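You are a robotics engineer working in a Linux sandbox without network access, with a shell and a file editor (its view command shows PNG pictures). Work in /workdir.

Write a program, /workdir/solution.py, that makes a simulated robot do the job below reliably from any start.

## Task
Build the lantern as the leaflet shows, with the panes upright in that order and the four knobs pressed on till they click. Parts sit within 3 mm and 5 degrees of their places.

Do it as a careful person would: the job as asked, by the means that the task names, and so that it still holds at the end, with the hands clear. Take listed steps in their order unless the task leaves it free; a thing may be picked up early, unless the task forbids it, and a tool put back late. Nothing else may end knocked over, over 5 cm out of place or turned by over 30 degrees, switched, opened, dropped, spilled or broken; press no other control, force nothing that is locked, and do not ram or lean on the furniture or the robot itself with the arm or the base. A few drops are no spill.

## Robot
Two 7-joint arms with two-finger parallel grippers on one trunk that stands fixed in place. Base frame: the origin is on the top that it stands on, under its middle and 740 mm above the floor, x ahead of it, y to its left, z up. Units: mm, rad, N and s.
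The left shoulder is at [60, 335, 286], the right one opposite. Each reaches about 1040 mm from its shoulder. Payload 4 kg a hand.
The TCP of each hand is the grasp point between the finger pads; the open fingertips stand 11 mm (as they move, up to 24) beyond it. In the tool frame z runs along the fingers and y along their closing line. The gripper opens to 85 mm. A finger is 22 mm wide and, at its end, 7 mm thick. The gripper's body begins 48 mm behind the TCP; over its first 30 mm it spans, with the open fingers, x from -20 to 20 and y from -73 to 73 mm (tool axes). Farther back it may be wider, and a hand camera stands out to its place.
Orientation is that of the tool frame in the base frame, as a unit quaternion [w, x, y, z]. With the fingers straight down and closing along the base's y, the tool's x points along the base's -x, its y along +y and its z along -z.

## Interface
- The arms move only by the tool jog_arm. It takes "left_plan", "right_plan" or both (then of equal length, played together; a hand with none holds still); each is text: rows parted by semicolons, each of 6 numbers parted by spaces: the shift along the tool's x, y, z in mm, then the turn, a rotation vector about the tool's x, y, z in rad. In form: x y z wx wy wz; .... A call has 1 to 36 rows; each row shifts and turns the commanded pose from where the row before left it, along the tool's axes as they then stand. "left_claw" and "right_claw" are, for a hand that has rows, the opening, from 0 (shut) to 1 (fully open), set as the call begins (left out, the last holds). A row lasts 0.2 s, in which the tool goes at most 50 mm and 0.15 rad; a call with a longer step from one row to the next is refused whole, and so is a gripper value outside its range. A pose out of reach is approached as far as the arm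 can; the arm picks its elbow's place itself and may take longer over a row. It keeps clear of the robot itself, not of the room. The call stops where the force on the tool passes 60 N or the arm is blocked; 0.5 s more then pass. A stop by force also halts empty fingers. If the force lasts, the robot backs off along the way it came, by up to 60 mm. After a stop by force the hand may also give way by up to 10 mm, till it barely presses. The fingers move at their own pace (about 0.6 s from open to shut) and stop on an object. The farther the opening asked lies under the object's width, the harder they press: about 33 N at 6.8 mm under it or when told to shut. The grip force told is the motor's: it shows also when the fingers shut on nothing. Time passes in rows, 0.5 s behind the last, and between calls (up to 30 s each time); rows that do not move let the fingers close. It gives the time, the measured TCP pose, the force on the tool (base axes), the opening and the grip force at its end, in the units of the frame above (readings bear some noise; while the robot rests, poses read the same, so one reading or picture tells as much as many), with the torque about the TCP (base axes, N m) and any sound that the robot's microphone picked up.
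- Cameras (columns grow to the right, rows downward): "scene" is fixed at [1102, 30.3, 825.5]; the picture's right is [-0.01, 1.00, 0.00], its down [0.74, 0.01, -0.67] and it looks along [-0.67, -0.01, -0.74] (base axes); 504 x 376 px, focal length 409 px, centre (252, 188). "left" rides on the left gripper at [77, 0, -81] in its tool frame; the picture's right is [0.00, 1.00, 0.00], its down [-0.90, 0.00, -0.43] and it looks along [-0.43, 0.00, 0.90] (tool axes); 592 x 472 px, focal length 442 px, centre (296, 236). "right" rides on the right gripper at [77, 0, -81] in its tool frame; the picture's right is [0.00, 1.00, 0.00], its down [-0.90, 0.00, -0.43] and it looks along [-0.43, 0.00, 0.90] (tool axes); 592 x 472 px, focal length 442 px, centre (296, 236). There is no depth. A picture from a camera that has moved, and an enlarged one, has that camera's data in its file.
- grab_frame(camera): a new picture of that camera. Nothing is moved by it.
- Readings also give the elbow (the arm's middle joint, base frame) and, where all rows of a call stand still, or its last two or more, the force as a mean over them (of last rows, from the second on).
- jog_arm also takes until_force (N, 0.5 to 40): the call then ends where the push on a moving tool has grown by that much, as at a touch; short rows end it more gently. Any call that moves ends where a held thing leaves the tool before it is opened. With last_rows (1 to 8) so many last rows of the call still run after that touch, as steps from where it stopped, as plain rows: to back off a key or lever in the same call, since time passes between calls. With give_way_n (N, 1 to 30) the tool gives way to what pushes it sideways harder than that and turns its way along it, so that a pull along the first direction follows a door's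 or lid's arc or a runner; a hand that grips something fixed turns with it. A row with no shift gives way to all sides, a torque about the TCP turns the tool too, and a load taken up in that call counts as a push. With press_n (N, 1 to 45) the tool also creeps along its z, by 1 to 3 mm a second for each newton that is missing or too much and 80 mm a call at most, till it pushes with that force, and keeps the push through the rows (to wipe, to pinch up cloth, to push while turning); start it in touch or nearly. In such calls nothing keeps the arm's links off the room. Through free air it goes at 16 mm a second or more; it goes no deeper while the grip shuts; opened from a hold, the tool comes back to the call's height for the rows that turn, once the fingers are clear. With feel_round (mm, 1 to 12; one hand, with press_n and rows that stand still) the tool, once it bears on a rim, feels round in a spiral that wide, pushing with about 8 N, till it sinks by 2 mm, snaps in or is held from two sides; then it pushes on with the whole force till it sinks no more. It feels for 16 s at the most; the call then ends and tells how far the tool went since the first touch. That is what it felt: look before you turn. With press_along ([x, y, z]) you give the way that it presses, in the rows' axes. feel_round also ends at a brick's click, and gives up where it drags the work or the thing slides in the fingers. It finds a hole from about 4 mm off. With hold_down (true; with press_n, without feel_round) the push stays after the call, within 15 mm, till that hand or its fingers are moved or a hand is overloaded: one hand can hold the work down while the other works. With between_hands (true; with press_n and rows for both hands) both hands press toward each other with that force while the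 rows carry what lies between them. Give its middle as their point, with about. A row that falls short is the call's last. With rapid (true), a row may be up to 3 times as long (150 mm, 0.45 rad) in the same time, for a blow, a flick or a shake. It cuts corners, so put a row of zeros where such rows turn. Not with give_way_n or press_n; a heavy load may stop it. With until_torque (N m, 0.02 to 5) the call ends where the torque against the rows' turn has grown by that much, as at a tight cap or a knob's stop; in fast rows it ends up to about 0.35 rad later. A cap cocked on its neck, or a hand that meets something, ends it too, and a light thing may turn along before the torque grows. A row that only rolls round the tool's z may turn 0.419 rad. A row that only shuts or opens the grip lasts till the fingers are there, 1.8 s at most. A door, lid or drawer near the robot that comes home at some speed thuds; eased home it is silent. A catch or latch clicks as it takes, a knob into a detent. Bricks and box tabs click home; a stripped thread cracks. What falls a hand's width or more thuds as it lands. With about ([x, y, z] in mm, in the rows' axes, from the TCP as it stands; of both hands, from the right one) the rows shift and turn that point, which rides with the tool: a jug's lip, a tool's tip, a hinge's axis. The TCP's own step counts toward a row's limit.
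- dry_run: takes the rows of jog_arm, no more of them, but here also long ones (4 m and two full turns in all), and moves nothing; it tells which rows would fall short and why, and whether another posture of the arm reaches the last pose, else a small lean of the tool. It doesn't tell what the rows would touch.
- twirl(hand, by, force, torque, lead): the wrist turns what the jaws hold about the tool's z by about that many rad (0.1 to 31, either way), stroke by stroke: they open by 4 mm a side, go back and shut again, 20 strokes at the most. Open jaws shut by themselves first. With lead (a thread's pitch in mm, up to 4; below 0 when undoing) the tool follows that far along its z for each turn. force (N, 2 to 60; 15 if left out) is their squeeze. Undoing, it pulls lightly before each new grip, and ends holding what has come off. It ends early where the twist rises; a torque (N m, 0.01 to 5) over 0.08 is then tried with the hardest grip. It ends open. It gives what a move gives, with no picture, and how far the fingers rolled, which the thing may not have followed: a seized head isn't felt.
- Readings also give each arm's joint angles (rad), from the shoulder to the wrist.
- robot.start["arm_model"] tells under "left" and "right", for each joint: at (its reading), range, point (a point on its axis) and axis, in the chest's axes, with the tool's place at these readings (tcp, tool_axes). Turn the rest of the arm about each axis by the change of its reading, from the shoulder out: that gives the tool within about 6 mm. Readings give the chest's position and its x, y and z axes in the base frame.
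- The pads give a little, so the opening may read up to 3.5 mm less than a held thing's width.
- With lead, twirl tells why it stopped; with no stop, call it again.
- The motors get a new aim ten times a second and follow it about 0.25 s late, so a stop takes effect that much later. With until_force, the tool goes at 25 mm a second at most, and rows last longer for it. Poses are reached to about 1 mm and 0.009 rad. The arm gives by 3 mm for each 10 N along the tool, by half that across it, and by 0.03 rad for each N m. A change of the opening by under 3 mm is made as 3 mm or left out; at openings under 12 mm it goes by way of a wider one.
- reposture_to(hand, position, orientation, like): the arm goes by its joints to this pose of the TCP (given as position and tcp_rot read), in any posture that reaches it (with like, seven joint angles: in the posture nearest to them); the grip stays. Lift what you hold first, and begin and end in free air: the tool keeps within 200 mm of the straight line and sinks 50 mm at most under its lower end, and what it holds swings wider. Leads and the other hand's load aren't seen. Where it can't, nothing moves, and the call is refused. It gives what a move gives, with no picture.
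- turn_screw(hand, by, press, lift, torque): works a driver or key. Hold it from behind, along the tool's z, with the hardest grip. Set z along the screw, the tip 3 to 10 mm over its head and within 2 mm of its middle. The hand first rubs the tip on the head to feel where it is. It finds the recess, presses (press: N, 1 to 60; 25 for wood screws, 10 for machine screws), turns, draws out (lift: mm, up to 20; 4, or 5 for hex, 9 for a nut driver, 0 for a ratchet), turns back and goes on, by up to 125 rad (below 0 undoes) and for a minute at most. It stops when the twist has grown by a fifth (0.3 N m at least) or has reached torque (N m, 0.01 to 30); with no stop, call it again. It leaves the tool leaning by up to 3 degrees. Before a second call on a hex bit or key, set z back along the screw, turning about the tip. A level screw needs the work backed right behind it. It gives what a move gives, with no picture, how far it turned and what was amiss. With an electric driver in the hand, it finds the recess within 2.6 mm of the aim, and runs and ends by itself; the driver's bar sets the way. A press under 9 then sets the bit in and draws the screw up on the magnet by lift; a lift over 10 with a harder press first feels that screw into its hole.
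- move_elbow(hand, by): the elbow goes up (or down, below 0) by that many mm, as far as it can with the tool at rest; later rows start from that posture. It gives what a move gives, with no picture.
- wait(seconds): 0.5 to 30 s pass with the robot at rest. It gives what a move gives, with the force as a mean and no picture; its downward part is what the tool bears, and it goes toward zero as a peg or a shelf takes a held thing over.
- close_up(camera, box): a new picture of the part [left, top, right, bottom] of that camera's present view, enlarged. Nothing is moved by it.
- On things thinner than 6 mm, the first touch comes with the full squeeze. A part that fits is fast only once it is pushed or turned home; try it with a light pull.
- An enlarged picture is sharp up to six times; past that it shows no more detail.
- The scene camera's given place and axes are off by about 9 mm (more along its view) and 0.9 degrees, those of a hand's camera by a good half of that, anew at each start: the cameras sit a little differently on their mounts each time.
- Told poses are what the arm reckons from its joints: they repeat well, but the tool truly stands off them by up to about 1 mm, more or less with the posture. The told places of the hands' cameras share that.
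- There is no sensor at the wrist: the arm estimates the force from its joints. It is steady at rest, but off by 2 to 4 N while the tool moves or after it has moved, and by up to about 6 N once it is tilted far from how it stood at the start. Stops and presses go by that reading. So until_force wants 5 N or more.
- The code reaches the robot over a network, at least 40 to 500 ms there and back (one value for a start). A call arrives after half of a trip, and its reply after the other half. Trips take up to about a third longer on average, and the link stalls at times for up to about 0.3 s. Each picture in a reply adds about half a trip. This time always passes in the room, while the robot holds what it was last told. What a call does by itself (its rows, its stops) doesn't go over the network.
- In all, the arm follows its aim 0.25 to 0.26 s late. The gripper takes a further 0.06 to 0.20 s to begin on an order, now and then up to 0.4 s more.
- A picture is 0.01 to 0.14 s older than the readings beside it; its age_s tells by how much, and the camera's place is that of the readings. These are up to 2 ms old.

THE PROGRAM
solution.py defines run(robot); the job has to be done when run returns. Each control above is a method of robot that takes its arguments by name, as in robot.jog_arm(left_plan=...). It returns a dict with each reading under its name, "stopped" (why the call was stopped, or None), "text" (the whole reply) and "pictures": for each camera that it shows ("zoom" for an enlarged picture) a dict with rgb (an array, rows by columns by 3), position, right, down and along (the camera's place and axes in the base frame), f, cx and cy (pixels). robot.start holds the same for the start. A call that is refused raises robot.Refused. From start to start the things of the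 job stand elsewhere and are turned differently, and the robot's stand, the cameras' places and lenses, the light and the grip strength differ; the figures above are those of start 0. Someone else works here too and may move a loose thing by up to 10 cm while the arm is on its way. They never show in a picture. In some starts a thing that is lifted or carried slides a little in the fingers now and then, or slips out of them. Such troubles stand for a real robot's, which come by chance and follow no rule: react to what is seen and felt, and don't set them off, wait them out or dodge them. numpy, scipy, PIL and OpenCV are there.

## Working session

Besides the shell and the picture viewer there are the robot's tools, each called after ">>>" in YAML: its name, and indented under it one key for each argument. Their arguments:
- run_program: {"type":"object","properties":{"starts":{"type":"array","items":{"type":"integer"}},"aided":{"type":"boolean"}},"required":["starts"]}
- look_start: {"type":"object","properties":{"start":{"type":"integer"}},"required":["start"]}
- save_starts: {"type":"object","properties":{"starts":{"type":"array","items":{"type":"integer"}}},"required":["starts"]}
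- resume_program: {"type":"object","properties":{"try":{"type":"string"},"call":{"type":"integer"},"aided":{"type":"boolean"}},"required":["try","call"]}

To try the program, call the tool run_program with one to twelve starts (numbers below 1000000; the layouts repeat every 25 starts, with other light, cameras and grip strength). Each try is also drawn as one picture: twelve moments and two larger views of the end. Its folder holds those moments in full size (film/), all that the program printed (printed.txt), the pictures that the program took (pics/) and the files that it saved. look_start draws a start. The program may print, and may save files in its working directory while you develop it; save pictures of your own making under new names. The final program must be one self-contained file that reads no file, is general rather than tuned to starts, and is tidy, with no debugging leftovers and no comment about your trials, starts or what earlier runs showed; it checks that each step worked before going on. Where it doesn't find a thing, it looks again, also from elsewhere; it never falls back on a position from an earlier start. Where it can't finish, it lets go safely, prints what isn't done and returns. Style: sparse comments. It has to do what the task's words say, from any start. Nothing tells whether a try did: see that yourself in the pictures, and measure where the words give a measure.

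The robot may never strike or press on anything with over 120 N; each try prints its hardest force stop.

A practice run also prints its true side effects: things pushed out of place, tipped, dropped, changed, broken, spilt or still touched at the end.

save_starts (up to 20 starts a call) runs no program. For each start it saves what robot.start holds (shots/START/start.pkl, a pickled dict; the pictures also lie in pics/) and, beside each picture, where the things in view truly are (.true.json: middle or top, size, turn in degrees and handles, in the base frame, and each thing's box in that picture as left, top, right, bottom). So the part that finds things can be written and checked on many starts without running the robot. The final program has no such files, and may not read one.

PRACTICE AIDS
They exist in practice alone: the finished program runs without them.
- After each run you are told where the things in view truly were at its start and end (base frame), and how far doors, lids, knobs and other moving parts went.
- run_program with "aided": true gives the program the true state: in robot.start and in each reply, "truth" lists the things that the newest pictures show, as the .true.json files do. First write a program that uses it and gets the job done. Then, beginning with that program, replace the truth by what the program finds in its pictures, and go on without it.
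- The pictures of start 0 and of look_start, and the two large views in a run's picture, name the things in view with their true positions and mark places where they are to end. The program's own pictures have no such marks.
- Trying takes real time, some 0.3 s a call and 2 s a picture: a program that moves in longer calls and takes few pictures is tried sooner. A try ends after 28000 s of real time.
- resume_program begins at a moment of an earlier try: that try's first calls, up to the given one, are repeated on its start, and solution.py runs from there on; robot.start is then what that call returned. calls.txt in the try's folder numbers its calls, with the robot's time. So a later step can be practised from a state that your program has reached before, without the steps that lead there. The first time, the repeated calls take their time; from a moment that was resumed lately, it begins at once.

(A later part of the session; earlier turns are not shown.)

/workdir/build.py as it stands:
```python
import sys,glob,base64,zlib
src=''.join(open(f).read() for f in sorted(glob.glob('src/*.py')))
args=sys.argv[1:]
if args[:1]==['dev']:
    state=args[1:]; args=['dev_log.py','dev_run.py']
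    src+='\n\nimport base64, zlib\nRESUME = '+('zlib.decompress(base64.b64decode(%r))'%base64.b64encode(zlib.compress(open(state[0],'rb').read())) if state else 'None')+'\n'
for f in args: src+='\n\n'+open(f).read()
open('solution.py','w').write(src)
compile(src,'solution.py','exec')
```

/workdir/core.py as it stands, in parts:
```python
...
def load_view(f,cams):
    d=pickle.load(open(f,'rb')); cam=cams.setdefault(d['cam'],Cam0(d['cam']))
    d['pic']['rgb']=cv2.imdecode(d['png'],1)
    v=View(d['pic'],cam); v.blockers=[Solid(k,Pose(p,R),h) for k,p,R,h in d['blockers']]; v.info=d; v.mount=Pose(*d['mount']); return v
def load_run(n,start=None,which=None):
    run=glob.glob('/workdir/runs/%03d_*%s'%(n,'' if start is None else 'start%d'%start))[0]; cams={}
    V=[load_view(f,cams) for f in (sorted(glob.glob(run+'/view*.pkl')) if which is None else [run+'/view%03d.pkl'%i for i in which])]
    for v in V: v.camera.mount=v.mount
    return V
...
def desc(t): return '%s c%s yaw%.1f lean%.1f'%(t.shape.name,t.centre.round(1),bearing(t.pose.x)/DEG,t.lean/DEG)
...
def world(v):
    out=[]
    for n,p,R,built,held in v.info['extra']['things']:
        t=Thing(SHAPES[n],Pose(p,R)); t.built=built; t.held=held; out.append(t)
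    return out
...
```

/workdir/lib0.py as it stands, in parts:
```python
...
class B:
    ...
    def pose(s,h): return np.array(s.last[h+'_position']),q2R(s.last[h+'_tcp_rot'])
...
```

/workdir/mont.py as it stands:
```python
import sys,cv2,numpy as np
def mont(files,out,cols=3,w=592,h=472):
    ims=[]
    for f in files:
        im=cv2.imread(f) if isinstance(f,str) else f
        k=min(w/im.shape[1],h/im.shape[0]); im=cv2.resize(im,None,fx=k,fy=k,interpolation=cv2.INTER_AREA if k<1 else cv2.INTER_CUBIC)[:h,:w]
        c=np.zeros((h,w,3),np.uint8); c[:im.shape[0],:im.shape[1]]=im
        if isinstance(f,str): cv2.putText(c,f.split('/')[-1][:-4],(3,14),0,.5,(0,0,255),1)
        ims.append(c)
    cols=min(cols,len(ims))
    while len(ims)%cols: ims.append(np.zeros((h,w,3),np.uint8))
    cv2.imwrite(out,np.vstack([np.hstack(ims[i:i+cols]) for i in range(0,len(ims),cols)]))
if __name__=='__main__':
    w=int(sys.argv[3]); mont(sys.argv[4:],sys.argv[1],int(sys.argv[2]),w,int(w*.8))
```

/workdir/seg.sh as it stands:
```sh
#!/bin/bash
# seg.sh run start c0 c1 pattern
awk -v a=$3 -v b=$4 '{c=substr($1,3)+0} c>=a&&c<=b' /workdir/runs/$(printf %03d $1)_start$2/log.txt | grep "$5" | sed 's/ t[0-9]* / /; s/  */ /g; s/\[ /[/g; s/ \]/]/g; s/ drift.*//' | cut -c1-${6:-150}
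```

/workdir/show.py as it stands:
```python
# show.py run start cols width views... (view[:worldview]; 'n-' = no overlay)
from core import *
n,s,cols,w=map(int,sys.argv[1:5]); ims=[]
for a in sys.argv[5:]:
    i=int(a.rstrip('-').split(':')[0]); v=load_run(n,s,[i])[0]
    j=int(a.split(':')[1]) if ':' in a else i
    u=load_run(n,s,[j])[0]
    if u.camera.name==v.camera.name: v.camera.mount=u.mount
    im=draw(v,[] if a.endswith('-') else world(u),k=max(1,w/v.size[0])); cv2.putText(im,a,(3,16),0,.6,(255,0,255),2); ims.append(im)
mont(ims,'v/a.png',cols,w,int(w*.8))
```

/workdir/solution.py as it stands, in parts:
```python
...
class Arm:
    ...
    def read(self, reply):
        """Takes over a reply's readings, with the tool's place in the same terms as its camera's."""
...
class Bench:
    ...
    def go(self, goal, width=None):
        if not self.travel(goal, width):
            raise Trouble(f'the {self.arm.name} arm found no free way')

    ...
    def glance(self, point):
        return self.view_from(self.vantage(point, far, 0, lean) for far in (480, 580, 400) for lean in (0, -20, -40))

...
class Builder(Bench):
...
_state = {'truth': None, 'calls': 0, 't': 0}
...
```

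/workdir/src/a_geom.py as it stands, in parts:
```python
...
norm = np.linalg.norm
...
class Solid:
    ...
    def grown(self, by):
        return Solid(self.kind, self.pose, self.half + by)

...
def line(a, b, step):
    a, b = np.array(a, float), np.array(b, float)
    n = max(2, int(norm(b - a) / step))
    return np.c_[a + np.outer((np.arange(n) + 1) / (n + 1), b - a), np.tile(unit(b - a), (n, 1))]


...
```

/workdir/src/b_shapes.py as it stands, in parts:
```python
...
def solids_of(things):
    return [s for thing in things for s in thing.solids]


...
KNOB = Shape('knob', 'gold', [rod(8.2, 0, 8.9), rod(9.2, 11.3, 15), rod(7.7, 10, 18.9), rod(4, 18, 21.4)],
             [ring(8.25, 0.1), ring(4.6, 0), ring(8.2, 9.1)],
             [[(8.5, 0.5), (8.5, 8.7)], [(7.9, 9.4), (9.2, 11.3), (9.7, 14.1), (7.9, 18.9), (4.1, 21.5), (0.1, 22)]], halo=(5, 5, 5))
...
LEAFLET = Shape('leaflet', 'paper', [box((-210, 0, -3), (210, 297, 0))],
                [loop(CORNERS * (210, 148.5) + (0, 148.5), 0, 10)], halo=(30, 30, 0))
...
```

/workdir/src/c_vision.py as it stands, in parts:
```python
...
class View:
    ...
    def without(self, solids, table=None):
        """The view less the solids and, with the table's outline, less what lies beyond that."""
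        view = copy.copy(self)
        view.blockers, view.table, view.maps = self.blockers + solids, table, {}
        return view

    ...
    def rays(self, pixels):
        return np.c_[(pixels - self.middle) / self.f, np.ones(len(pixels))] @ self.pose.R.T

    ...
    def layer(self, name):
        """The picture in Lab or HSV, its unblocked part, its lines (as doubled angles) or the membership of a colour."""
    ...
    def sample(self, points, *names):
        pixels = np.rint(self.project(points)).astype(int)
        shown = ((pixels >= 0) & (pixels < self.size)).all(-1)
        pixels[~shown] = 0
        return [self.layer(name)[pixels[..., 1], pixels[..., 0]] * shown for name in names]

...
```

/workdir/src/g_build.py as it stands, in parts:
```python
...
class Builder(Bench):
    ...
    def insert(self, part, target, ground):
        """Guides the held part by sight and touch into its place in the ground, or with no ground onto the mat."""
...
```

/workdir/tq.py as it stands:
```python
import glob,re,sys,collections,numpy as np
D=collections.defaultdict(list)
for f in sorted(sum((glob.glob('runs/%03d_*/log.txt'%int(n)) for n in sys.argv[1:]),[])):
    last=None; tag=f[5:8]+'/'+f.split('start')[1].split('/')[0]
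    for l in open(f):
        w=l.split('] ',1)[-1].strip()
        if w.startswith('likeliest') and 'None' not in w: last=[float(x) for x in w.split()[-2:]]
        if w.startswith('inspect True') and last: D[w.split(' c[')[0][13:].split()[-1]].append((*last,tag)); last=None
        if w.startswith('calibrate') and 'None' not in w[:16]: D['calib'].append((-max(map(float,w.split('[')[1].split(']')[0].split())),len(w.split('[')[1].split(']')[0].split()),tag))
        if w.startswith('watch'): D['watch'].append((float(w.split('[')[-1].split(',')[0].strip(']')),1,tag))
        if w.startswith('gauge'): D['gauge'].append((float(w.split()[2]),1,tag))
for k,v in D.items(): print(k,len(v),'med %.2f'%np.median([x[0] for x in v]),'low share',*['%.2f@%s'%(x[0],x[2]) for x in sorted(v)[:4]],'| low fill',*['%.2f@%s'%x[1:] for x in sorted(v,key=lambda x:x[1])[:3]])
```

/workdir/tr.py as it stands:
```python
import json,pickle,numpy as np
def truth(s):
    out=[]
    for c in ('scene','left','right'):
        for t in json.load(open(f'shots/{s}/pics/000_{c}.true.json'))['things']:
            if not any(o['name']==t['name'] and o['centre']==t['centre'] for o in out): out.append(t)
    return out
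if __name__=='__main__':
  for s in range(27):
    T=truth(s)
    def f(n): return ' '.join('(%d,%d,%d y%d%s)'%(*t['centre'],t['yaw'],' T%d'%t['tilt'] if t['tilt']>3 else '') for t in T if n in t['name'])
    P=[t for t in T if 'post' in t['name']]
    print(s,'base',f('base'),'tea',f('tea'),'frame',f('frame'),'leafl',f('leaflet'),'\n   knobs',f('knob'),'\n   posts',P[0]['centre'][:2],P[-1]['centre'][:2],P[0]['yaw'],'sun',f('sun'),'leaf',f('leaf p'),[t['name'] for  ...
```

View /workdir/runs/036_start187/film.png

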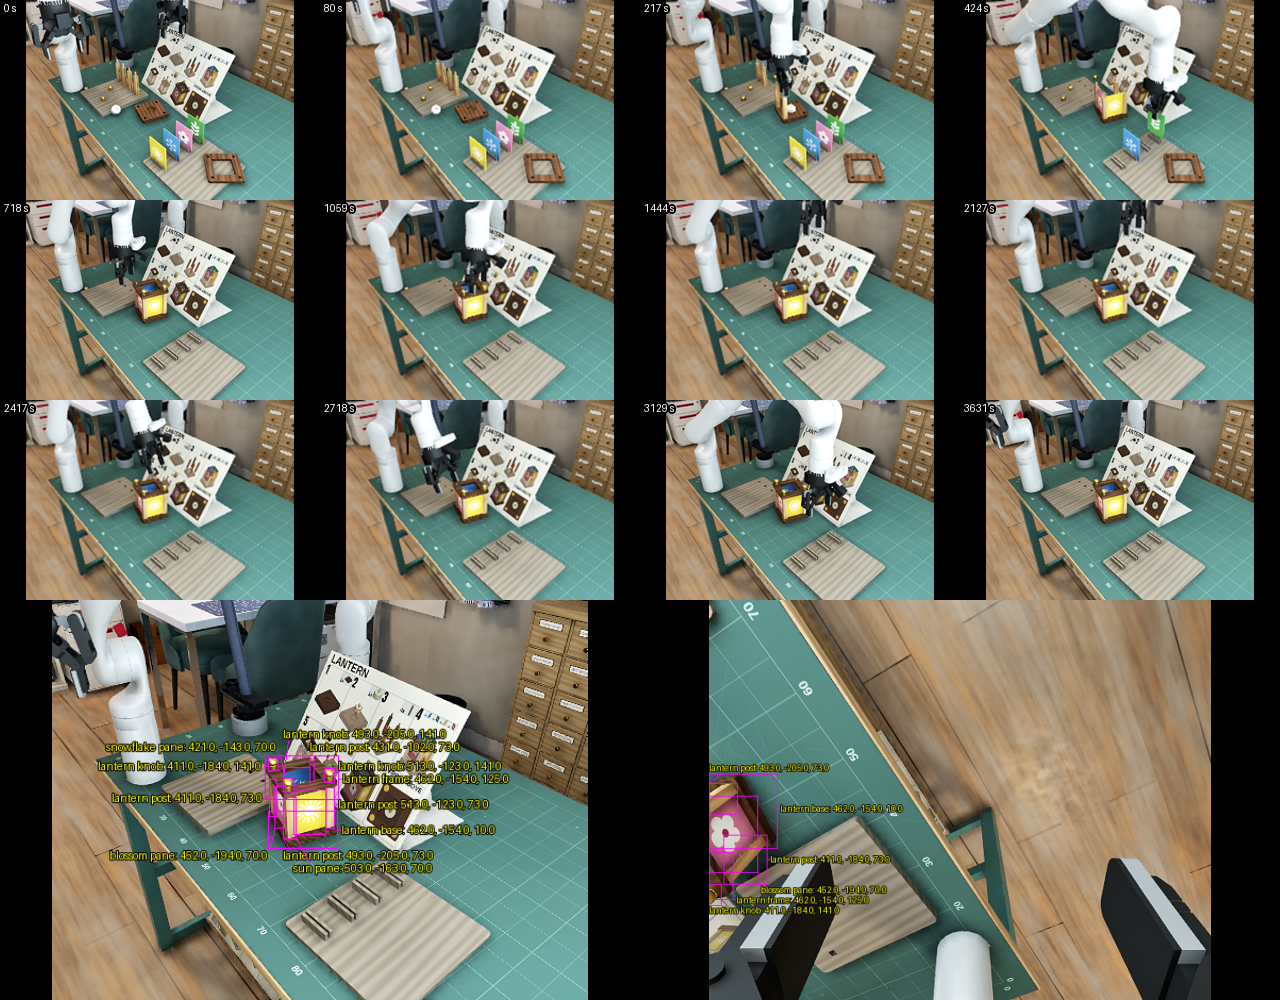

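```bash
cd /workdir && ./seg.sh 36 187 464 560 'jog\|sightings\|inspect' 170 | head -24; python3 show.py 36 187 4 330 148- 149- 150- 151- 173- 174- 175- 243- 244- 245- 687- 689-
```

```text
[c466 v147] jog_arm stopped in row 5 (right hand): the held thing left the tool; the commanded pose is now the measured one []
[c466 v147] sightings []
[c472 v149] sightings ['knob c[331.7 -134.3 29.7] yaw90.7 lean90.0/1', 'knob c[332.6 -130.3 9.7] yaw95.6 lean90.0/6']
[c481 v152] inspect False knob c[332.6 -130.3 9.7] yaw95.6 lean90.0/6
[c490 v155] inspect False knob c[331.7 -134.3 29.7] yaw90.7 lean90.0/1
[c491 v156] sightings ['knob c[672. 376.4 22.3] yaw152.4 lean45.0/62', 'knob c[609.6 363.9 11.3] yaw-14.9 lean140.0/-105', 'knob c[673.9 354.1 20.3] yaw-18.5 lean140.0/-1
[c500 v159] inspect False knob c[672. 376.4 22.3] yaw152.4 lean45.0/62
[c511 v162] inspect False knob c[576.3 385.3 13.3] yaw155.3 lean45.0/65
[c514 v163] sightings ['knob c[277.7 -134. 13.3] yaw48.0 lean45.0/-42', 'knob c[399.8 -141.2 18.7] yaw94.2 lean90.0/4', 'knob c[277.9 -136.6 30.7] yaw-109.0 lean0.0/0', '
[c524 v167] inspect False knob c[402.1 -192.7 26.7] yaw-51.0 lean0.0/0
[c538 v170] inspect False knob c[277.7 -134. 13.3] yaw48.0 lean45.0/-42
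[c541 v171] sightings []
[c544 v172] sightings ['knob c[502.3 -105. 22.3] yaw-11.9 lean45.0/-102', 'knob c[516.8 -96.4 11.3] yaw150.9 lean140.0/61', 'knob c[496.3 -82. 29.7] yaw167.9 lean90.0/78'
[c553 v175] inspect True knob c[463. -116.9 29.] yaw-18.1 lean69.6/-104
```

View /workdir/v/a.png

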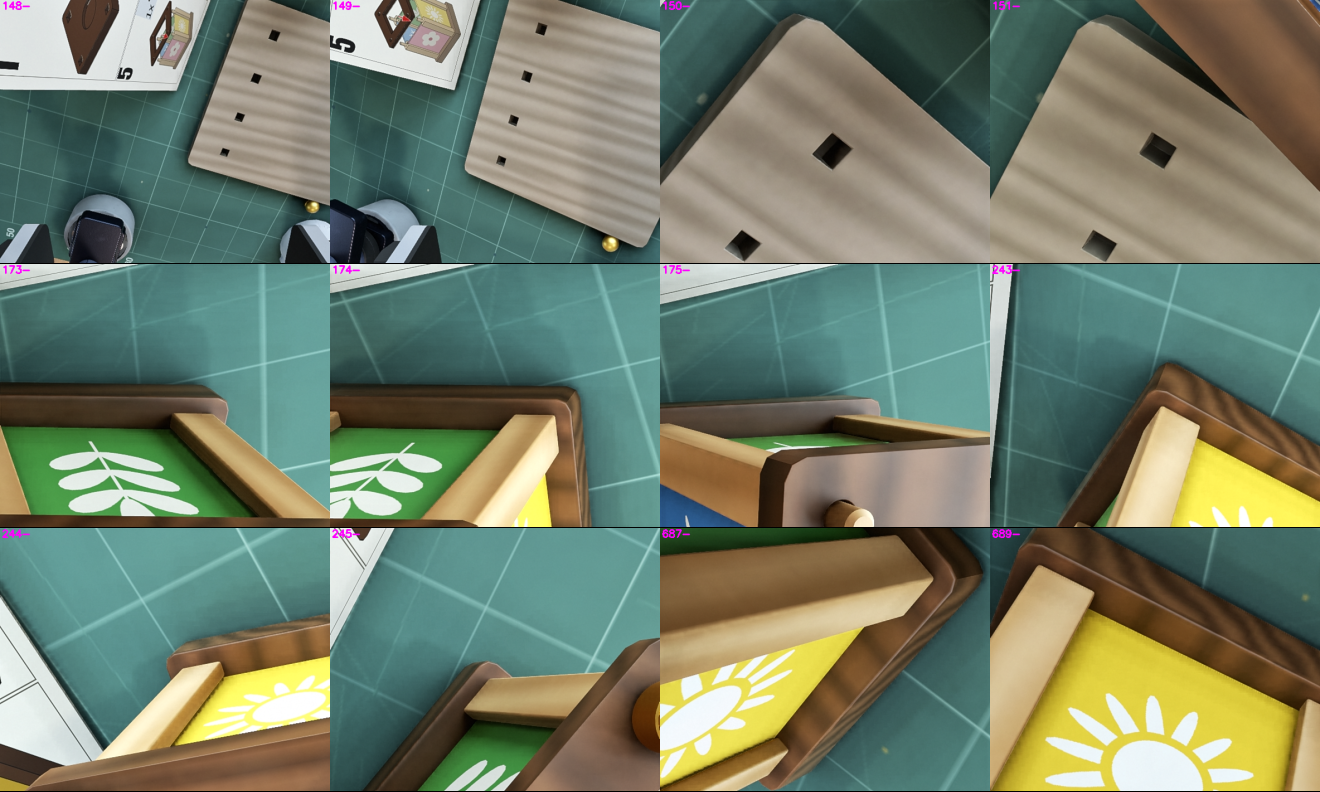

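```bash
cd /workdir; python3 show.py 36 187 4 330 147- 156- 163- 171- 172- 176- 177- 178-; ./seg.sh 36 187 553 1010 'sightings' 60 | tr '\n' ' ' | cut -c1-1500
```

```text
[c562 v178] sightings [] [c568 v180] sightings ['knob c[687.6 -234.4 18.7] yaw-174.9  [c592 v188] sightings ['knob c[172.4 -133.6 26.7] yaw140.9 l [c611 v195] sightings ['knob c[613.6 353. 20.3] yaw-14.8 lea [c632 v202] sightings ['knob c[281.7 -138.6 22.3] yaw47.2 le [c653 v209] sightings [] [c656 v210] sightings ['knob c[512.2 -106.4 29.7] yaw-65.8 l [c677 v217] sightings ['knob c[670.9 -303.7 18.7] yaw99.9 le [c698 v224] sightings ['knob c[668.1 -243.1 9.7] yaw91.5 lea [c719 v231] sightings ['knob c[512.1 -181.5 22.3] yaw-107.4  [c740 v238] sightings ['knob c[525.5 -114.6 20.3] yaw-72.9 l [c772 v249] sightings [] [c778 v251] sightings ['knob c[673.4 -188.6 18.7] yaw-2.6 le [c802 v259] sightings ['knob c[171.5 -133.9 26.7] yaw-95.3 l [c821 v266] sightings ['knob c[615.6 363.7 11.3] yaw-15.3 le [c844 v273] sightings ['knob c[422.7 -211.2 9.7] yaw-11.0 le [c865 v280] sightings [] [c868 v281] sightings ['knob c[498. -103.1 22.3] yaw-5.5 lea [c898 v291] sightings ['knob c[671. -304.9 18.7] yaw99.9 lea [c919 v298] sightings ['knob c[668. -242.4 18.7] yaw91.8 lea [c940 v305] sightings ['knob c[525.5 -153.9 33.3] yaw-106.8  [c961 v312] sightings ['knob c[466.9 -100.1 29.7] yaw-4.6 le [c983 v320] sightings ['knob c[521.5 -107.6 20.3] yaw-14.3 l 
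```

View /workdir/v/a.png

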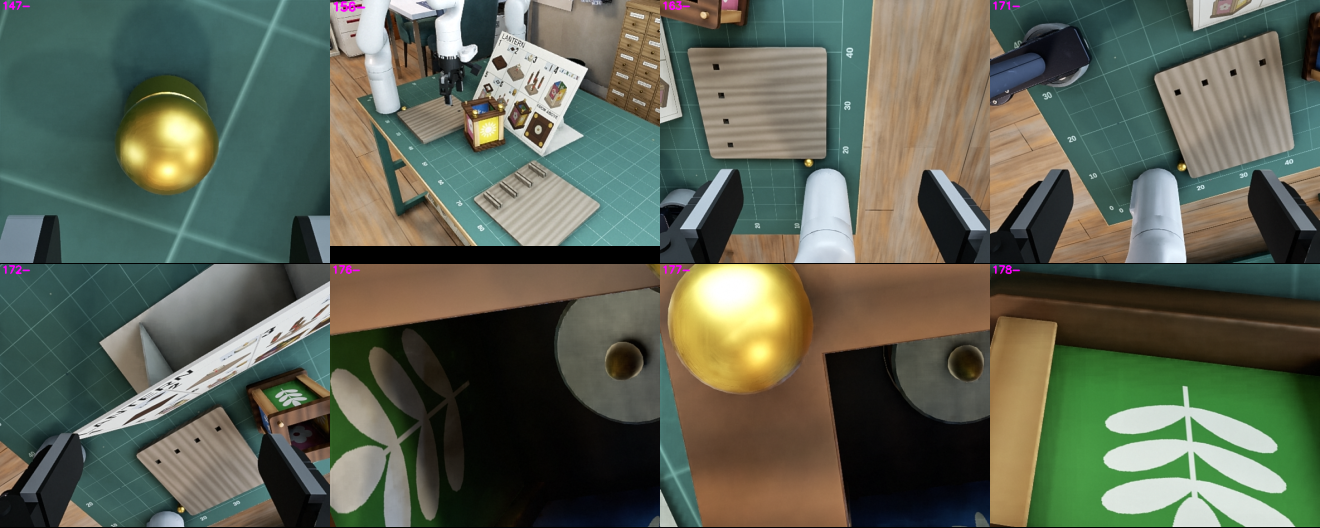

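```bash
cd /workdir && cat > /tmp/i.py <<'E'
import sys; sys.path.insert(0,'/workdir')
from core import *
cams={}; out=[]; seen=np.zeros((150,150))
gx,gy=np.mgrid[-400:1100:10,-700:800:10]; G=np.c_[gx.ravel(),gy.ravel(),np.full(gx.size,10.)]
for i in range(148,690):
    v=load_view('runs/036_start187/view%03d.pkl'%i,cams); v.camera.mount=v.mount
    W=[t for t in world(v) if t.shape is not KNOB or t.built]
    if v.pose.p[2]<330: continue
    u=v.without([s.grown(3) for s in solids_of([t for t in W if t.shape.colour!='board'])])
    seen+=(u.sample(G,'open')[0]>0).reshape(150,150)
    lab,n=ndimage.label(u.layer('gold')>.5)
    for k,sl in enumerate(ndimage.find_objects(lab)):
        px=np.argwhere(lab==k+1)[:,::-1]; c=px.mean(0)[None]; r=v.rays(c)[0]; p=v.pose.p+r*(12-v.pose.p[2])/r[2]
        area=len(px)*(norm(p-v.pose.p)/v.f)**2
        if 40<area<700 and r[2]<0: out.append((i,p[:2].round(),round(area)))
cl={}
for i,p,a in out: cl.setdefault(tuple((p/40).round().astype(int)*40),[]).append(i)
for k,v in sorted(cl.items(),key=lambda kv:-len(kv[1]))[:16]: print(np.array(k),len(v),v[:6])
im=np.uint8(np.clip(seen,0,5)*50)[::-1,::-1]; im=cv2.cvtColor(cv2.resize(im,None,fx=4,fy=4,interpolation=0),cv2.COLOR_GRAY2BGR)
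for x,y in [(0,0),(177,-46),(60,-330),(60,330)]: cv2.circle(im,(int((790-y)*.4),int((1090-x)*.4)),4,(0,0,255),-1)
cv2.imwrite('v/b.png',im)
E
timeout 500 python3 /tmp/i.py; sed -n '464,468p' runs/036_start187/calls.txt
```

```text
[ 120 -280] 21 [148, 149, 156, 163, 171, 172]
[ 320 1000] 11 [156, 195, 266, 266, 364, 394]
[ 280 1000] 10 [156, 195, 266, 364, 394, 447]
[ 400 1000] 10 [156, 195, 266, 364, 394, 447]
[600 560] 10 [156, 195, 266, 364, 394, 447]
[ 600 -440] 10 [156, 195, 266, 364, 394, 447]
[  80 1440] 9 [156, 266, 364, 394, 447, 562]
[ -40 1840] 8 [156, 266, 394, 447, 562, 606]
[ 200 1360] 8 [156, 195, 266, 394, 447, 562]
[400 760] 8 [156, 195, 266, 364, 394, 447]
[ 160 1440] 7 [156, 266, 364, 447, 562, 606]
[ 120 1360] 7 [195, 394, 447, 501, 606, 606]
[  40 1560] 6 [156, 195, 364, 501, 606, 636]
[ 280 1200] 6 [156, 195, 266, 364, 447, 636]
[ 280 1040] 6 [156, 195, 195, 266, 447, 501]
[ 360 1040] 6 [156, 195, 266, 394, 562, 606]
464 673.8 s jog_arm
465 674.0 s dry_run
466 675.6 s jog_arm
467 675.8 s dry_run
468 678.3 s jog_arm
```

View /workdir/v/b.png

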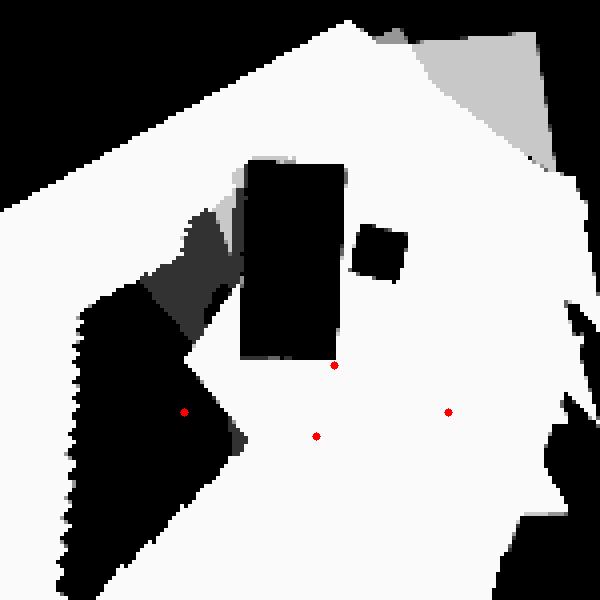

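```bash
cd /workdir && ls runs/036_start187/state* | tail -3 && python3 build.py dev $(ls runs/036_start187/state04*.pkl | tail -1) && cat >> solution.py <<'E'

_run0 = run
def run(robot):
    now = robot.start
    def build(b):
        for a in b.arms:
            a.read(now); a.aim = a.tool
        def tell(tag):
            print(tag, [(t['centre'], t.get('tilt')) for t in _state['truth'] or [] if 'knob' in t['name'] and t['centre'][2] < 100])
        print(b.arm.tool.p)
        for p in ((100, 0, 0), (150, 120, 0), (250, 120, 0), (0, -100, 0)):
            b.glance(np.array(p, float)); tell(p)
        b.go(b.berths[b.arm]); b.arm = b.arms[1]
        for p in ((250, 200, 0), (450, 250, 0), (150, 450, 0), (100, 150, 0)):
            b.glance(np.array(p, float)); tell(p)
    Builder.build = build
    _run0(robot)
E
```

```text
runs/036_start187/state0397.pkl
runs/036_start187/state0437.pkl
runs/036_start187/state1114.pkl
```

>>> resume_program:
  try: "036_start187"
  call: 466
  aided: true

```text
start 187: the program ran to its end; ended at 714 s after 22 calls; force stops 0; side effects: none; picture: runs/037_start187/film.png
truly, at the start (base frame, mm): lantern base middle [462.0, -153.0, 10.0], turned -14.0 degrees; battery tealight middle [376.0, -268.0, 25.0], turned -165.0 degrees; lantern post middle [172.0, -135.0, 69.0], turned 0.0 degrees; lantern post middle [224.0, -135.0, 69.0], turned 0.0 degrees; lantern post middle [276.0, -135.0, 69.0], turned 0.0 degrees; lantern post middle [328.0, -135.0, 69.0], turned 0.0 degrees; blossom pane middle [700.0, -188.0, 59.0], turned 3.0 degrees; sun pane middle [707.0, -303.0, 59.0], turned 3.0 degrees; leaf pane middle [696.0, -130.0, 59.0], turned 3.0 degrees; snowflake pane middle [703.0, -246.0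, 59.0], turned 3.0 degrees; lantern frame middle [849.0, -150.0, 14.0], turned -38.0 degrees; lantern knob middle [274.0, -276.0, 27.0], turned -75.0 degrees; lantern knob middle [217.0, -209.0, 27.0], turned 137.0 degrees; lantern knob middle [130.0, -293.0, 11.0], turned -169.0 degrees; lantern leaflet middle [445.0, 41.0, 133.0], turned -3.0 degrees; lantern post board middle [250.0, -210.0, 8.0], turned 0.0 degrees
truly, at the end (base frame, mm): lantern base middle [462.0, -154.0, 10.0], turned -14.0 degrees; lantern post middle [512.0, -123.0, 73.0], turned 166.0 degrees; lantern post middle [431.0, -103.0, 73.0], turned -104.0 degrees; lantern post middle [492.0, -205.0, 73.0], turned 76.0 degrees; lantern post middle [411.0, -184.0, 73.0], turned -14.0 degrees; blossom pane middle [452.0, -194.0, 70.0], turned -14.0 degrees; sun pane middle [502.0, -164.0, 70.0], turned 76.0 degrees; snowflake pane middle [421.0, -144.0, 70.0], turned 76.0 degrees; lantern frame middle [462.0, -154.0, 125.0], turned -104.0 degrees; lantern knob middle [492.0, -205.0, 141.0], turned -77.0 degrees; lantern knob middle [512.0, -123.0, 141.0], turned 123.0 degrees; lantern knob middle [130.0, -293.0, 11.0], turned -169.0 degrees
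[178.18 -46.04 163.01]
(100, 0, 0) []
(150, 120, 0) [([130.0, -293.0, 11.0], 0), ([288.0, 38.0, 12.0], 85)]
(250, 120, 0) [([130.0, -293.0, 11.0], 0), ([288.0, 38.0, 12.0], 85)]
(0, -100, 0) [([130.0, -293.0, 11.0], 0), ([288.0, 38.0, 12.0], 85)]
(250, 200, 0) [([130.0, -293.0, 11.0], 0), ([288.0, 38.0, 12.0], 85)]
(450, 250, 0) [([130.0, -293.0, 11.0], 0), ([288.0, 38.0, 12.0], 85)]
(150, 450, 0) [([130.0, -293.0, 11.0], 0), ([288.0, 38.0, 12.0], 85)]
(100, 150, 0) [([130.0, -293.0, 11.0], 0), ([288.0, 38.0, 12.0], 85)]
The lantern is built.
```

```bash
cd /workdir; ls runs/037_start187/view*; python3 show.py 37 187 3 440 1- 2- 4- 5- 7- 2
```

```text
runs/037_start187/view000.pkl
runs/037_start187/view001.pkl
runs/037_start187/view002.pkl
runs/037_start187/view003.pkl
runs/037_start187/view004.pkl
runs/037_start187/view005.pklTraceback (most recent call last):
  File "/workdir/show.py", line 5, in <module>
    i=int(a.rstrip('-').split(':')[0]); v=load_run(n,s,[i])[0]
                                          ~~~~~~~~^^^^^^^^^
  File "/workdir/core.py", line 13, in load_run
    V=[load_view(f,cams) for f in (sorted(glob.glob(run+'/view*.pkl')) if which is None else [run+'/view%03d.pkl'%i for i in which])]
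       ~~~~~~~~~^^^^^^^^
  File "/workdir/core.py", line 8, in load_view
    d=pickle.load(open(f,'rb')); cam=cams.setdefault(d['cam'],Cam0(d['cam']))
                  ~~~~^^^^^^^^
FileNotFoundError: [Errno 2] No such file or directory: '/workdir/runs/037_start187/view007.pkl'
```

View /workdir/v/a.png

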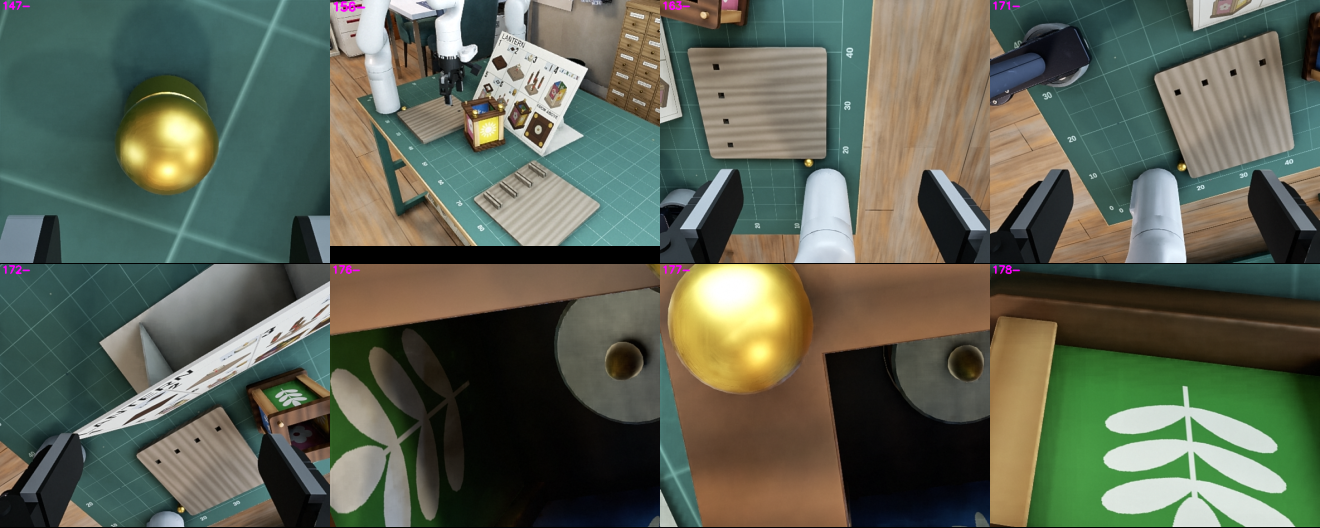

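```bash
cd /workdir && python3 show.py 37 187 3 440 0 1 2 3 4 5
```

```text
(no output)
```

View /workdir/v/a.png

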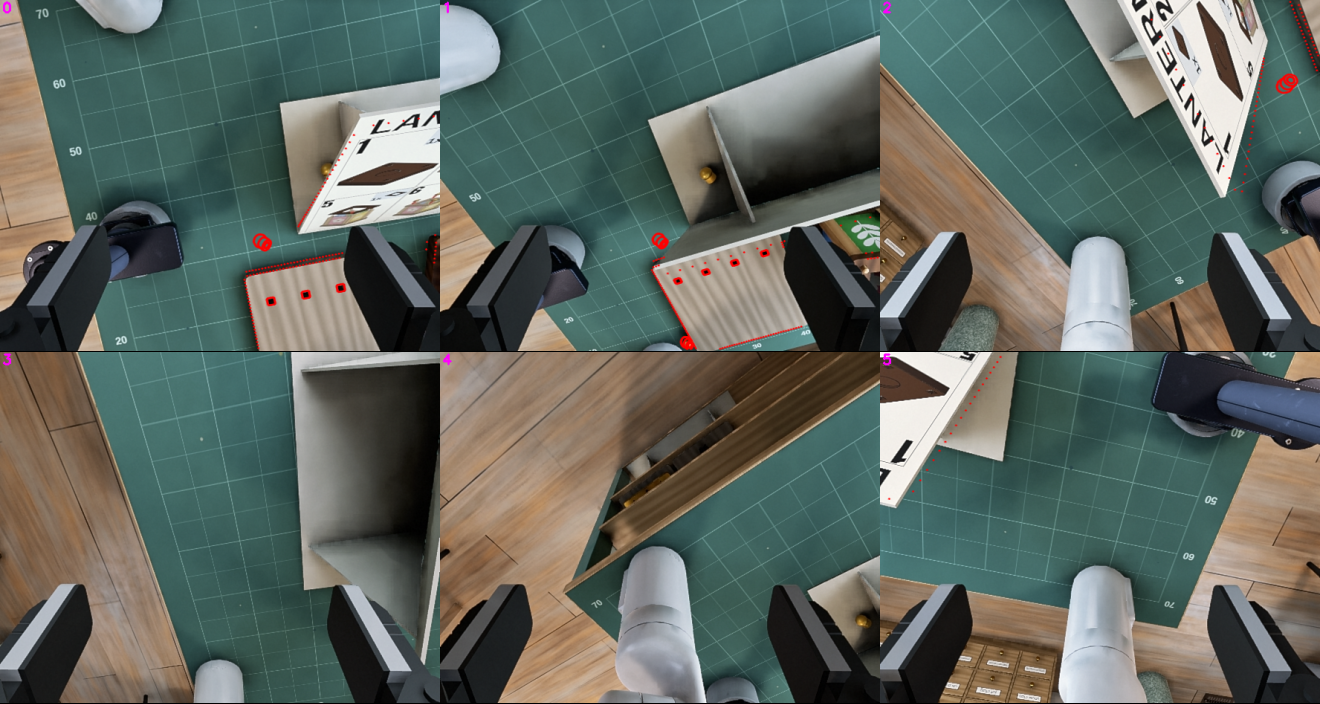

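```bash
cd /workdir && ./seg.sh 36 191 392 500 'TROUBLE\|inspect\|took\|plan\|gauge\|lower\|hole\|PUT\| off' 135 | head -64
```

```text
[c392 v116] PUT False knob c[440.2 -320.1 9.2] yaw150.9 lean84.5/150 [-25.54 95.01 -122.38] [2.33 84.48 -2.51]
[c392 v116] TROUBLE the knob does not sit in its place
[c405 v119] inspect True knob c[440.8 -320.1 9.4] yaw150.7 lean83.3/151
[c405 v119] plan knob right tilt 60 True [-17.32 0. 23.] 33.4 [275.06 0.27 28.01 -0.29 -0.29 -0.78] cost 9 [11, 11, 11, 11, 11, 11, 11,
[c414 v120] took knob c[441.4 -318.6 40.] yaw150.6 lean83.1/151 width 19.2 38.1
[c416 v120] elbow off 30 [0.11 0.97 0.75 1.49 -1.04 1.99 -0.28] [0.04 0.93 0.61 1.49 -0.98 1.91 -0.34]
[c419 v122] gauge 2 0.77 [-0.42 0. -0.18] [0.1 -3.07 -0.15]
[c419 v122] off [-0.06 -1.17 36.24] [-0.32 -3.03 -0.3]
[c422 v124] gauge 2 0.73 [0.25 0.01 -0.45] [0.15 1.74 -0.27]
[c422 v124] off [-4.64 -0.5 12.03] [-0.07 4.85 0.7]
[c425 v126] gauge 2 0.73 [-0.22 0.15 0.05] [0.1 1.83 -0.27]
[c425 v126] off [-0.36 0.74 13.] [0.18 -0.05 1.22]
[c427 v126] lower False [0. 0. -0.66]
[c429 v128] gauge 2 0.72 [-0.34 0.19 0.21] [0.08 1.97 -0.27]
[c429 v128] hole [0.53 -1.03 0.] last miss [0. 0. -0.66] sight [-0.37 0.92 0.08]
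[c429 v128] off [1.96 -0.01 13.3] [0.02 -0.07 1.33]
[c431 v128] lower False [0. 0. -0.5]
[c433 v130] gauge 2 0.73 [-0.41 0.18 0.27] [0.12 2.14 -0.33]
[c433 v130] hole [-0.57 0.92 -0.] last miss [0.53 -1.03 -0.5] sight [-0.37 0.92 0.07]
[c433 v130] off [-3.04 -0.02 13.33] [0.1 0.55 1.71]
[c436 v132] gauge 2 0.72 [-0.14 0.12 -0.04] [0.02 2.24 -0.14]
[c436 v132] hole [-0.28 0.88 0.] last miss [0.53 -1.03 -0.5] sight [-0.37 0.92 0.07]
[c436 v132] off [0.97 0.56 12.72] [0.3 0.66 1.49]
[c438 v132] lower False [0. 0. -0.69]
[c440 v134] gauge 2 0.71 [-0.1 0.07 -0.12] [-0.06 2.41 0.01]
[c440 v134] hole [-1.12 1.43 -0.] last miss [-0.28 0.88 -0.69] sight [-0.38 0.92 0.08]
[c440 v134] off [0.6 -0.6 13.06] [0.36 0.71 1.4]
[c442 v134] lower False [0. 0. -0.9]
[c444 v136] gauge 2 0.71 [-0.15 0.06 -0.01] [-0.07 2.7 0.01]
[c444 v136] hole [0.75 -1.72 -0.] last miss [-1.12 1.43 -0.9] sight [-0.38 0.92 0.08]
[c444 v136] off [4.21 0.95 13.84] [0.36 1. 1.46]
[c447 v138] gauge 2 0.7 [-0.41 0.1 0.35] [-0.06 2.93 -0.03]
[c447 v138] hole [-0.3 -0.48 0.] last miss [-1.12 1.43 -0.9] sight [-0.38 0.92 0.09]
[c447 v138] off [-1.79 -0.83 12.77] [-0.25 0.29 1.77]
[c449 v138] lower False [0. 0. -0.86]
[c451 v140] gauge 2 0.71 [-0.24 0.05 0.13] [-0.06 3.4 -0.02]
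[c451 v140] hole [0.46 -2.03 -0.] last miss [-0.3 -0.48 -0.86] sight [-0.38 0.92 0.09]
[c451 v140] off [2.49 0.68 13.82] [-0.25 0.77 1.59]
[c453 v140] lower False [0. 0. -1.02]
[c455 v142] gauge 2 0.76 [-0.4 0.03 -0.26] [0.1 -3.13 -0.26]
[c455 v142] hole [0.81 -0.17 -0.] last miss [0.46 -2.03 -1.02] sight [-0.38 0.92 0.1]
[c455 v142] off [-1.02 0.71 15.43] [-0.45 -5.78 1.81]
[c458 v144] gauge 2 0.7 [-0.17 0.16 -0.68] [0.08 -3.1 -0.28]
[c458 v144] hole [0.62 0.31 -0.] last miss [0.46 -2.03 -1.02] sight [-0.38 0.93 0.01]
[c458 v144] off [1.65 0.43 13.57] [0.25 -0.32 1.07]
[c460 v144] lower False [0. 0. -0.19]
[c462 v146] gauge 2 0.69 [1.76 0.22 -1.46] [-0.1 -2.89 -0.04]
[c462 v146] hole [-0.38 2.08 -0.] last miss [0.62 0.31 -0.19] sight [-0.38 0.93 -0.]
[c462 v146] off [-4.16 -0.51 12.61] [0.57 -0.12 1.14]
[c465 v148] gauge 2 0.71 [1.62 -0.02 -1.21] [0.01 -2.88 -0.15]
[c465 v148] hole [-0.59 2.03 0.] last miss [0.62 0.31 -0.19] sight [-0.37 0.93 -0.]
[c465 v148] off [-0.39 -0.54 13.38] [0.39 -0.11 1.2]
[c467 v148] lower False [0. 0. -1.63]
[c467 v148] TROUBLE the knob does not go in
[c474 v150] gauge 2 0.68 [0. -0. 0.] [0. 0. 0.]
[c474 v150] TROUBLE the knob has shifted in the fingers
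[c479 v152] gauge 2 0.72 [-2.69 0.06 4.1] [-0.05 -0.56 0.08]
[c479 v152] off [4.06 -1.01 34.93] [0.33 -0.31 -0.11]
[c482 v154] gauge 2 0.7 [0. -0. 0.] [0. 0. 0.]
[c482 v154] TROUBLE the knob has shifted in the fingers
[c489 v156] gauge 2 0.72 [0.64 -0.42 -0.59] [0.37 -2.62 -0.38]
[c489 v156] off [-2.39 -0.42 35.15] [-0.4 -2.63 0.]
[c492 v158] gauge 2 0.75 [0.55 -0.35 -0.49] [0.45 -2.64 -0.54]
[c492 v158] off [0.04 0.02 13.6] [-0.39 -0.05 -0.09]
```

```bash
cd /workdir && ./seg.sh 36 193 500 600 'TROUBLE\|inspect\|took\|plan\|jog\|dry\|arrived' 200 | head -24; echo; ./seg.sh 34 177 510 575 'TROUBLE\|inspect\|took\|plan\|jog\|dry\|arrived' 200 | head -20; sed -n '515,519p' runs/036_start193/calls.txt
```

```text
[c500 v159] jog_arm None ['heard: snap']
[c512 v164] inspect True knob c[130. -247.9 11.4] yaw25.5 lean0.0/-36
[c512 v164] plan knob right tilt 38 True [-3.58 0. 29.16] 33.4 [287.97 0.48 29.88 0.14 0.64 -0.21] cost 4 [] cpu 97
[c518 v165] jog_arm stopped in row 8 (right hand): touch []
[c518 v165] TROUBLE the fingers did not get round the knob
[c529 v168] inspect True knob c[130.1 -247.8 11.5] yaw25.5 lean0.0/91
[c529 v168] plan knob right tilt 38 True [3.58 0. 29.16] 33.4 [288.06 0.48 29.98 0.14 0.64 2.93] cost 5 [] cpu 100
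[c535 v169] jog_arm stopped in row 9 (right hand): touch []
[c535 v169] TROUBLE the fingers did not get round the knob
[c546 v172] inspect True knob c[129.9 -247.8 11.5] yaw25.5 lean0.0/-70
[c546 v172] plan knob right tilt 38 True [-3.58 0. 29.16] 33.4 [258.3 0.13 29.93 0.25 0.61 -0.38] cost 6 [] cpu 103
[c552 v173] jog_arm stopped in row 8 (right hand): touch []
[c552 v173] TROUBLE the fingers did not get round the knob
[c563 v176] inspect True knob c[129.9 -247.9 11.4] yaw-0.0 lean0.0/-17
[c563 v176] plan knob left tilt 15 True [1.47 0. 28.14] 33.4 [597.5 -1.31 28.85 -0.25 0.07 -1.83] cost 8 [] cpu 107
[c593 v183] took knob c[129.7 -248.8 41.4] yaw-0.3 lean0.2/166 width 18.9 40.2

[c531 v167] dry_run None ["left hand would fall short: row 1 (row 1: the arm would meet the robot's body; short by 27.0 mm and 0.0 rad; no clear posture reaches the last pose from here)"]
[c531 v167] TROUBLE the fingers did not get round the knob
[c544 v170] inspect True knob c[136.2 -339.5 10.2] yaw-53.5 lean80.4/-141
[c544 v170] plan knob left tilt 105 True [-19.97 0. 10.24] 33.4 [641.91 -1.26 29.73 -0.44 -0.06 1.94] cost 22 [11, 11, 11, 11, 11, 11, 11, 11, 11, 11, 11, 11, 11, 11, 11, 11, 11, 11, 11, 11, 11, 11, 1
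[c552 v171] dry_run None ["left hand would fall short: row 1 (row 1: the arm would meet the robot's body; short by 21.0 mm and 0.0 rad; no clear posture reaches the last pose from here)"]
[c552 v171] TROUBLE the fingers did not get round the knob
[c555 v171] arrived off [3.83 -0.56 -0.82] 0.0064922624746189045
[c565 v174] inspect True knob c[136. -339.9 10.1] yaw-53.5 lean80.2/-141
[c565 v174] plan knob right tilt 120 True [19.82 0. 7.33] 33.4 [270.76 0.37 28.95 -0.13 0.69 -2.81] cost 29 [11, 11, 11, 11, 11, 11, 11, 11, 11, 11, 11, 11, 11, 11, 11, 11, 11, 11, 11, 11, 11, 11, 11,
[c566 v174] dry_run None ["right hand would fall short: row 11 (row 11: the arm would meet the robot's body; short by 6.0 mm and 0.105 rad; another posture of the arm reaches the last pose)"]
[c567 v174] dry_run None ["right hand would fall short: row 9, 10, 11, 12, 13, 14, 15, 16 (row 9: the arm would meet the robot's body; short by 6.0 mm and 0.105 rad; another posture of the arm reaches
[c568 v174] dry_run None ["right hand would fall short: row 15, 16, 17, 18, 19, 20, 21, 22, 23 (row 15: the arm would meet the robot's body; short by 4.0 mm and 0.105 rad; another posture of the arm r
[c569 v174] dry_run None ["right hand would fall short: row 13, 14, 15, 16, 17, 18, 19, 20 (row 13: the arm would meet the robot's body; short by 30.0 mm and 0.017 rad; another posture of the arm reac
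515 751.3 s close_up
516 752.5 s jog_arm
517 752.6 s dry_run
518 754.8 s jog_arm
519 754.9 s dry_run
```

```bash
cd /workdir && grep -B1 "inspect True knob" runs/036_start187/log.txt | grep likeliest | sed 's/  */ /g' | awk '{print $1,$3,$(NF-1),$NF}' | tr '\n' ';'; echo; python3 tq.py 22 23 24 25 29 34 36 | grep "^knob\|^tealight"; sed -n '/^def gaps/,/^def moved/p' src/a_geom.py | head -40; python3 show.py 36 187 4 330 175 245 327 329 387 429 561 594
```

```text
[c375 v118] 0.83 0.87;[c415 v132] 0.84 0.89;[c455 v146] 0.77 0.87;[c553 v175] 0.76 0.02;[c762 v245] 0.56 0.99;[c1010 v329] 0.66 0.98;[c1019 v332] 0.61 0.92;[c1028 v335] 0.71 0.85;[c1055 v341] 0.74 0.79;[c1081 v346] 0.77 0.8;[c1090 v349] 0.7 0.79;[c1132 v363] 0.67 1.0;[c1206 v387] 0.56 0.69;[c1215 v390] 0.6 0.62;[c1224 v393] 0.66 0.36;[c1330 v429] 0.96 0.85;[c1349 v435] 0.58 0.9;[c1507 v489] 0.61 1.0;[c1671 v544] 0.59 0.98;[c1707 v555] 0.74 0.0;[c1716 v558] 0.95 0.0;[c1725 v561] 0.94 0.0;[c1823 v594] 0.96 0.0;[c1912 v624] 0.55 0.98;[c2097 v685] 0.7 0.1;[c2107 v689] 0.83 0.2;
tealight 105 med 0.66 low share 0.43@023/123 0.44@023/123 0.45@023/123 0.46@023/123 | low fill 0.53@022/115 0.54@023/123 0.54@023/123
knob 416 med 0.79 low share 0.55@036/187 0.56@036/187 0.56@036/187 0.57@036/189 | low fill 0.00@036/187 0.00@036/187 0.00@036/187
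```

View /workdir/v/a.png

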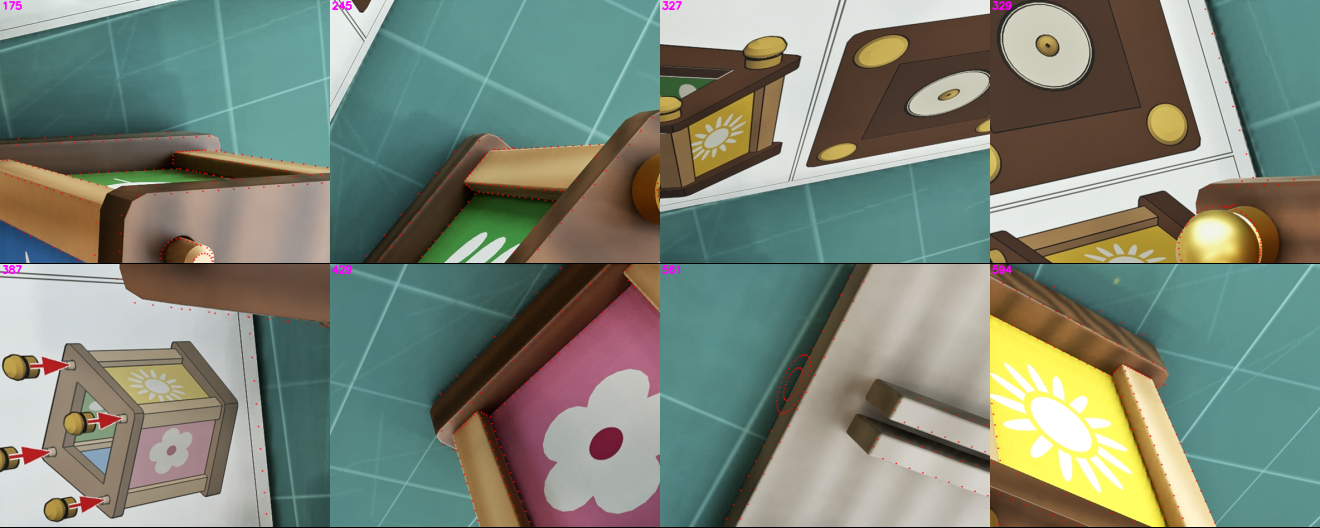

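```bash
cd /workdir && cat > /tmp/j.py <<'E'
import sys; sys.path.insert(0,'/workdir')
from core import *
from tr import truth
L=[t for t in truth(12) if 'leaflet' in t['name']]; print(L)
V=load_run(37,187,[0,1])+load_run(36,187,[172])
ims=[]
for v in V:
    im=cv2.resize(np.uint8(v.rgb**.6*255)[:,:,::-1],None,fx=1,fy=1)
    for x in range(0,592,50): cv2.line(im,(x,0),(x,6),(0,0,255)); cv2.putText(im,str(x),(x,16),0,.35,(0,0,255))
    for y in range(0,472,50): cv2.line(im,(0,y),(6,y),(0,0,255)); cv2.putText(im,str(y),(8,y+4),0,.35,(0,0,255))
    ims.append(im)
cv2.imwrite('v/a.png',np.hstack(ims))
for t in world(V[0]):
    if t.shape is LEAFLET: print(desc(t),t.pose.p)
E
python3 /tmp/j.py
```

```text
[{'name': 'lantern leaflet', 'centre': [445.0, 41.0, 133.0], 'size': [420.0, 193.0, 265.0], 'yaw': -3.0, 'tilt': 0, 'foot_top_z': [0.0, 265.0], 'box': [215, 45, 397, 232]}]
leaflet c[440.3  19.8 133.4] yaw-2.9 lean62.0 [436.76 -51.18   3.02]
```

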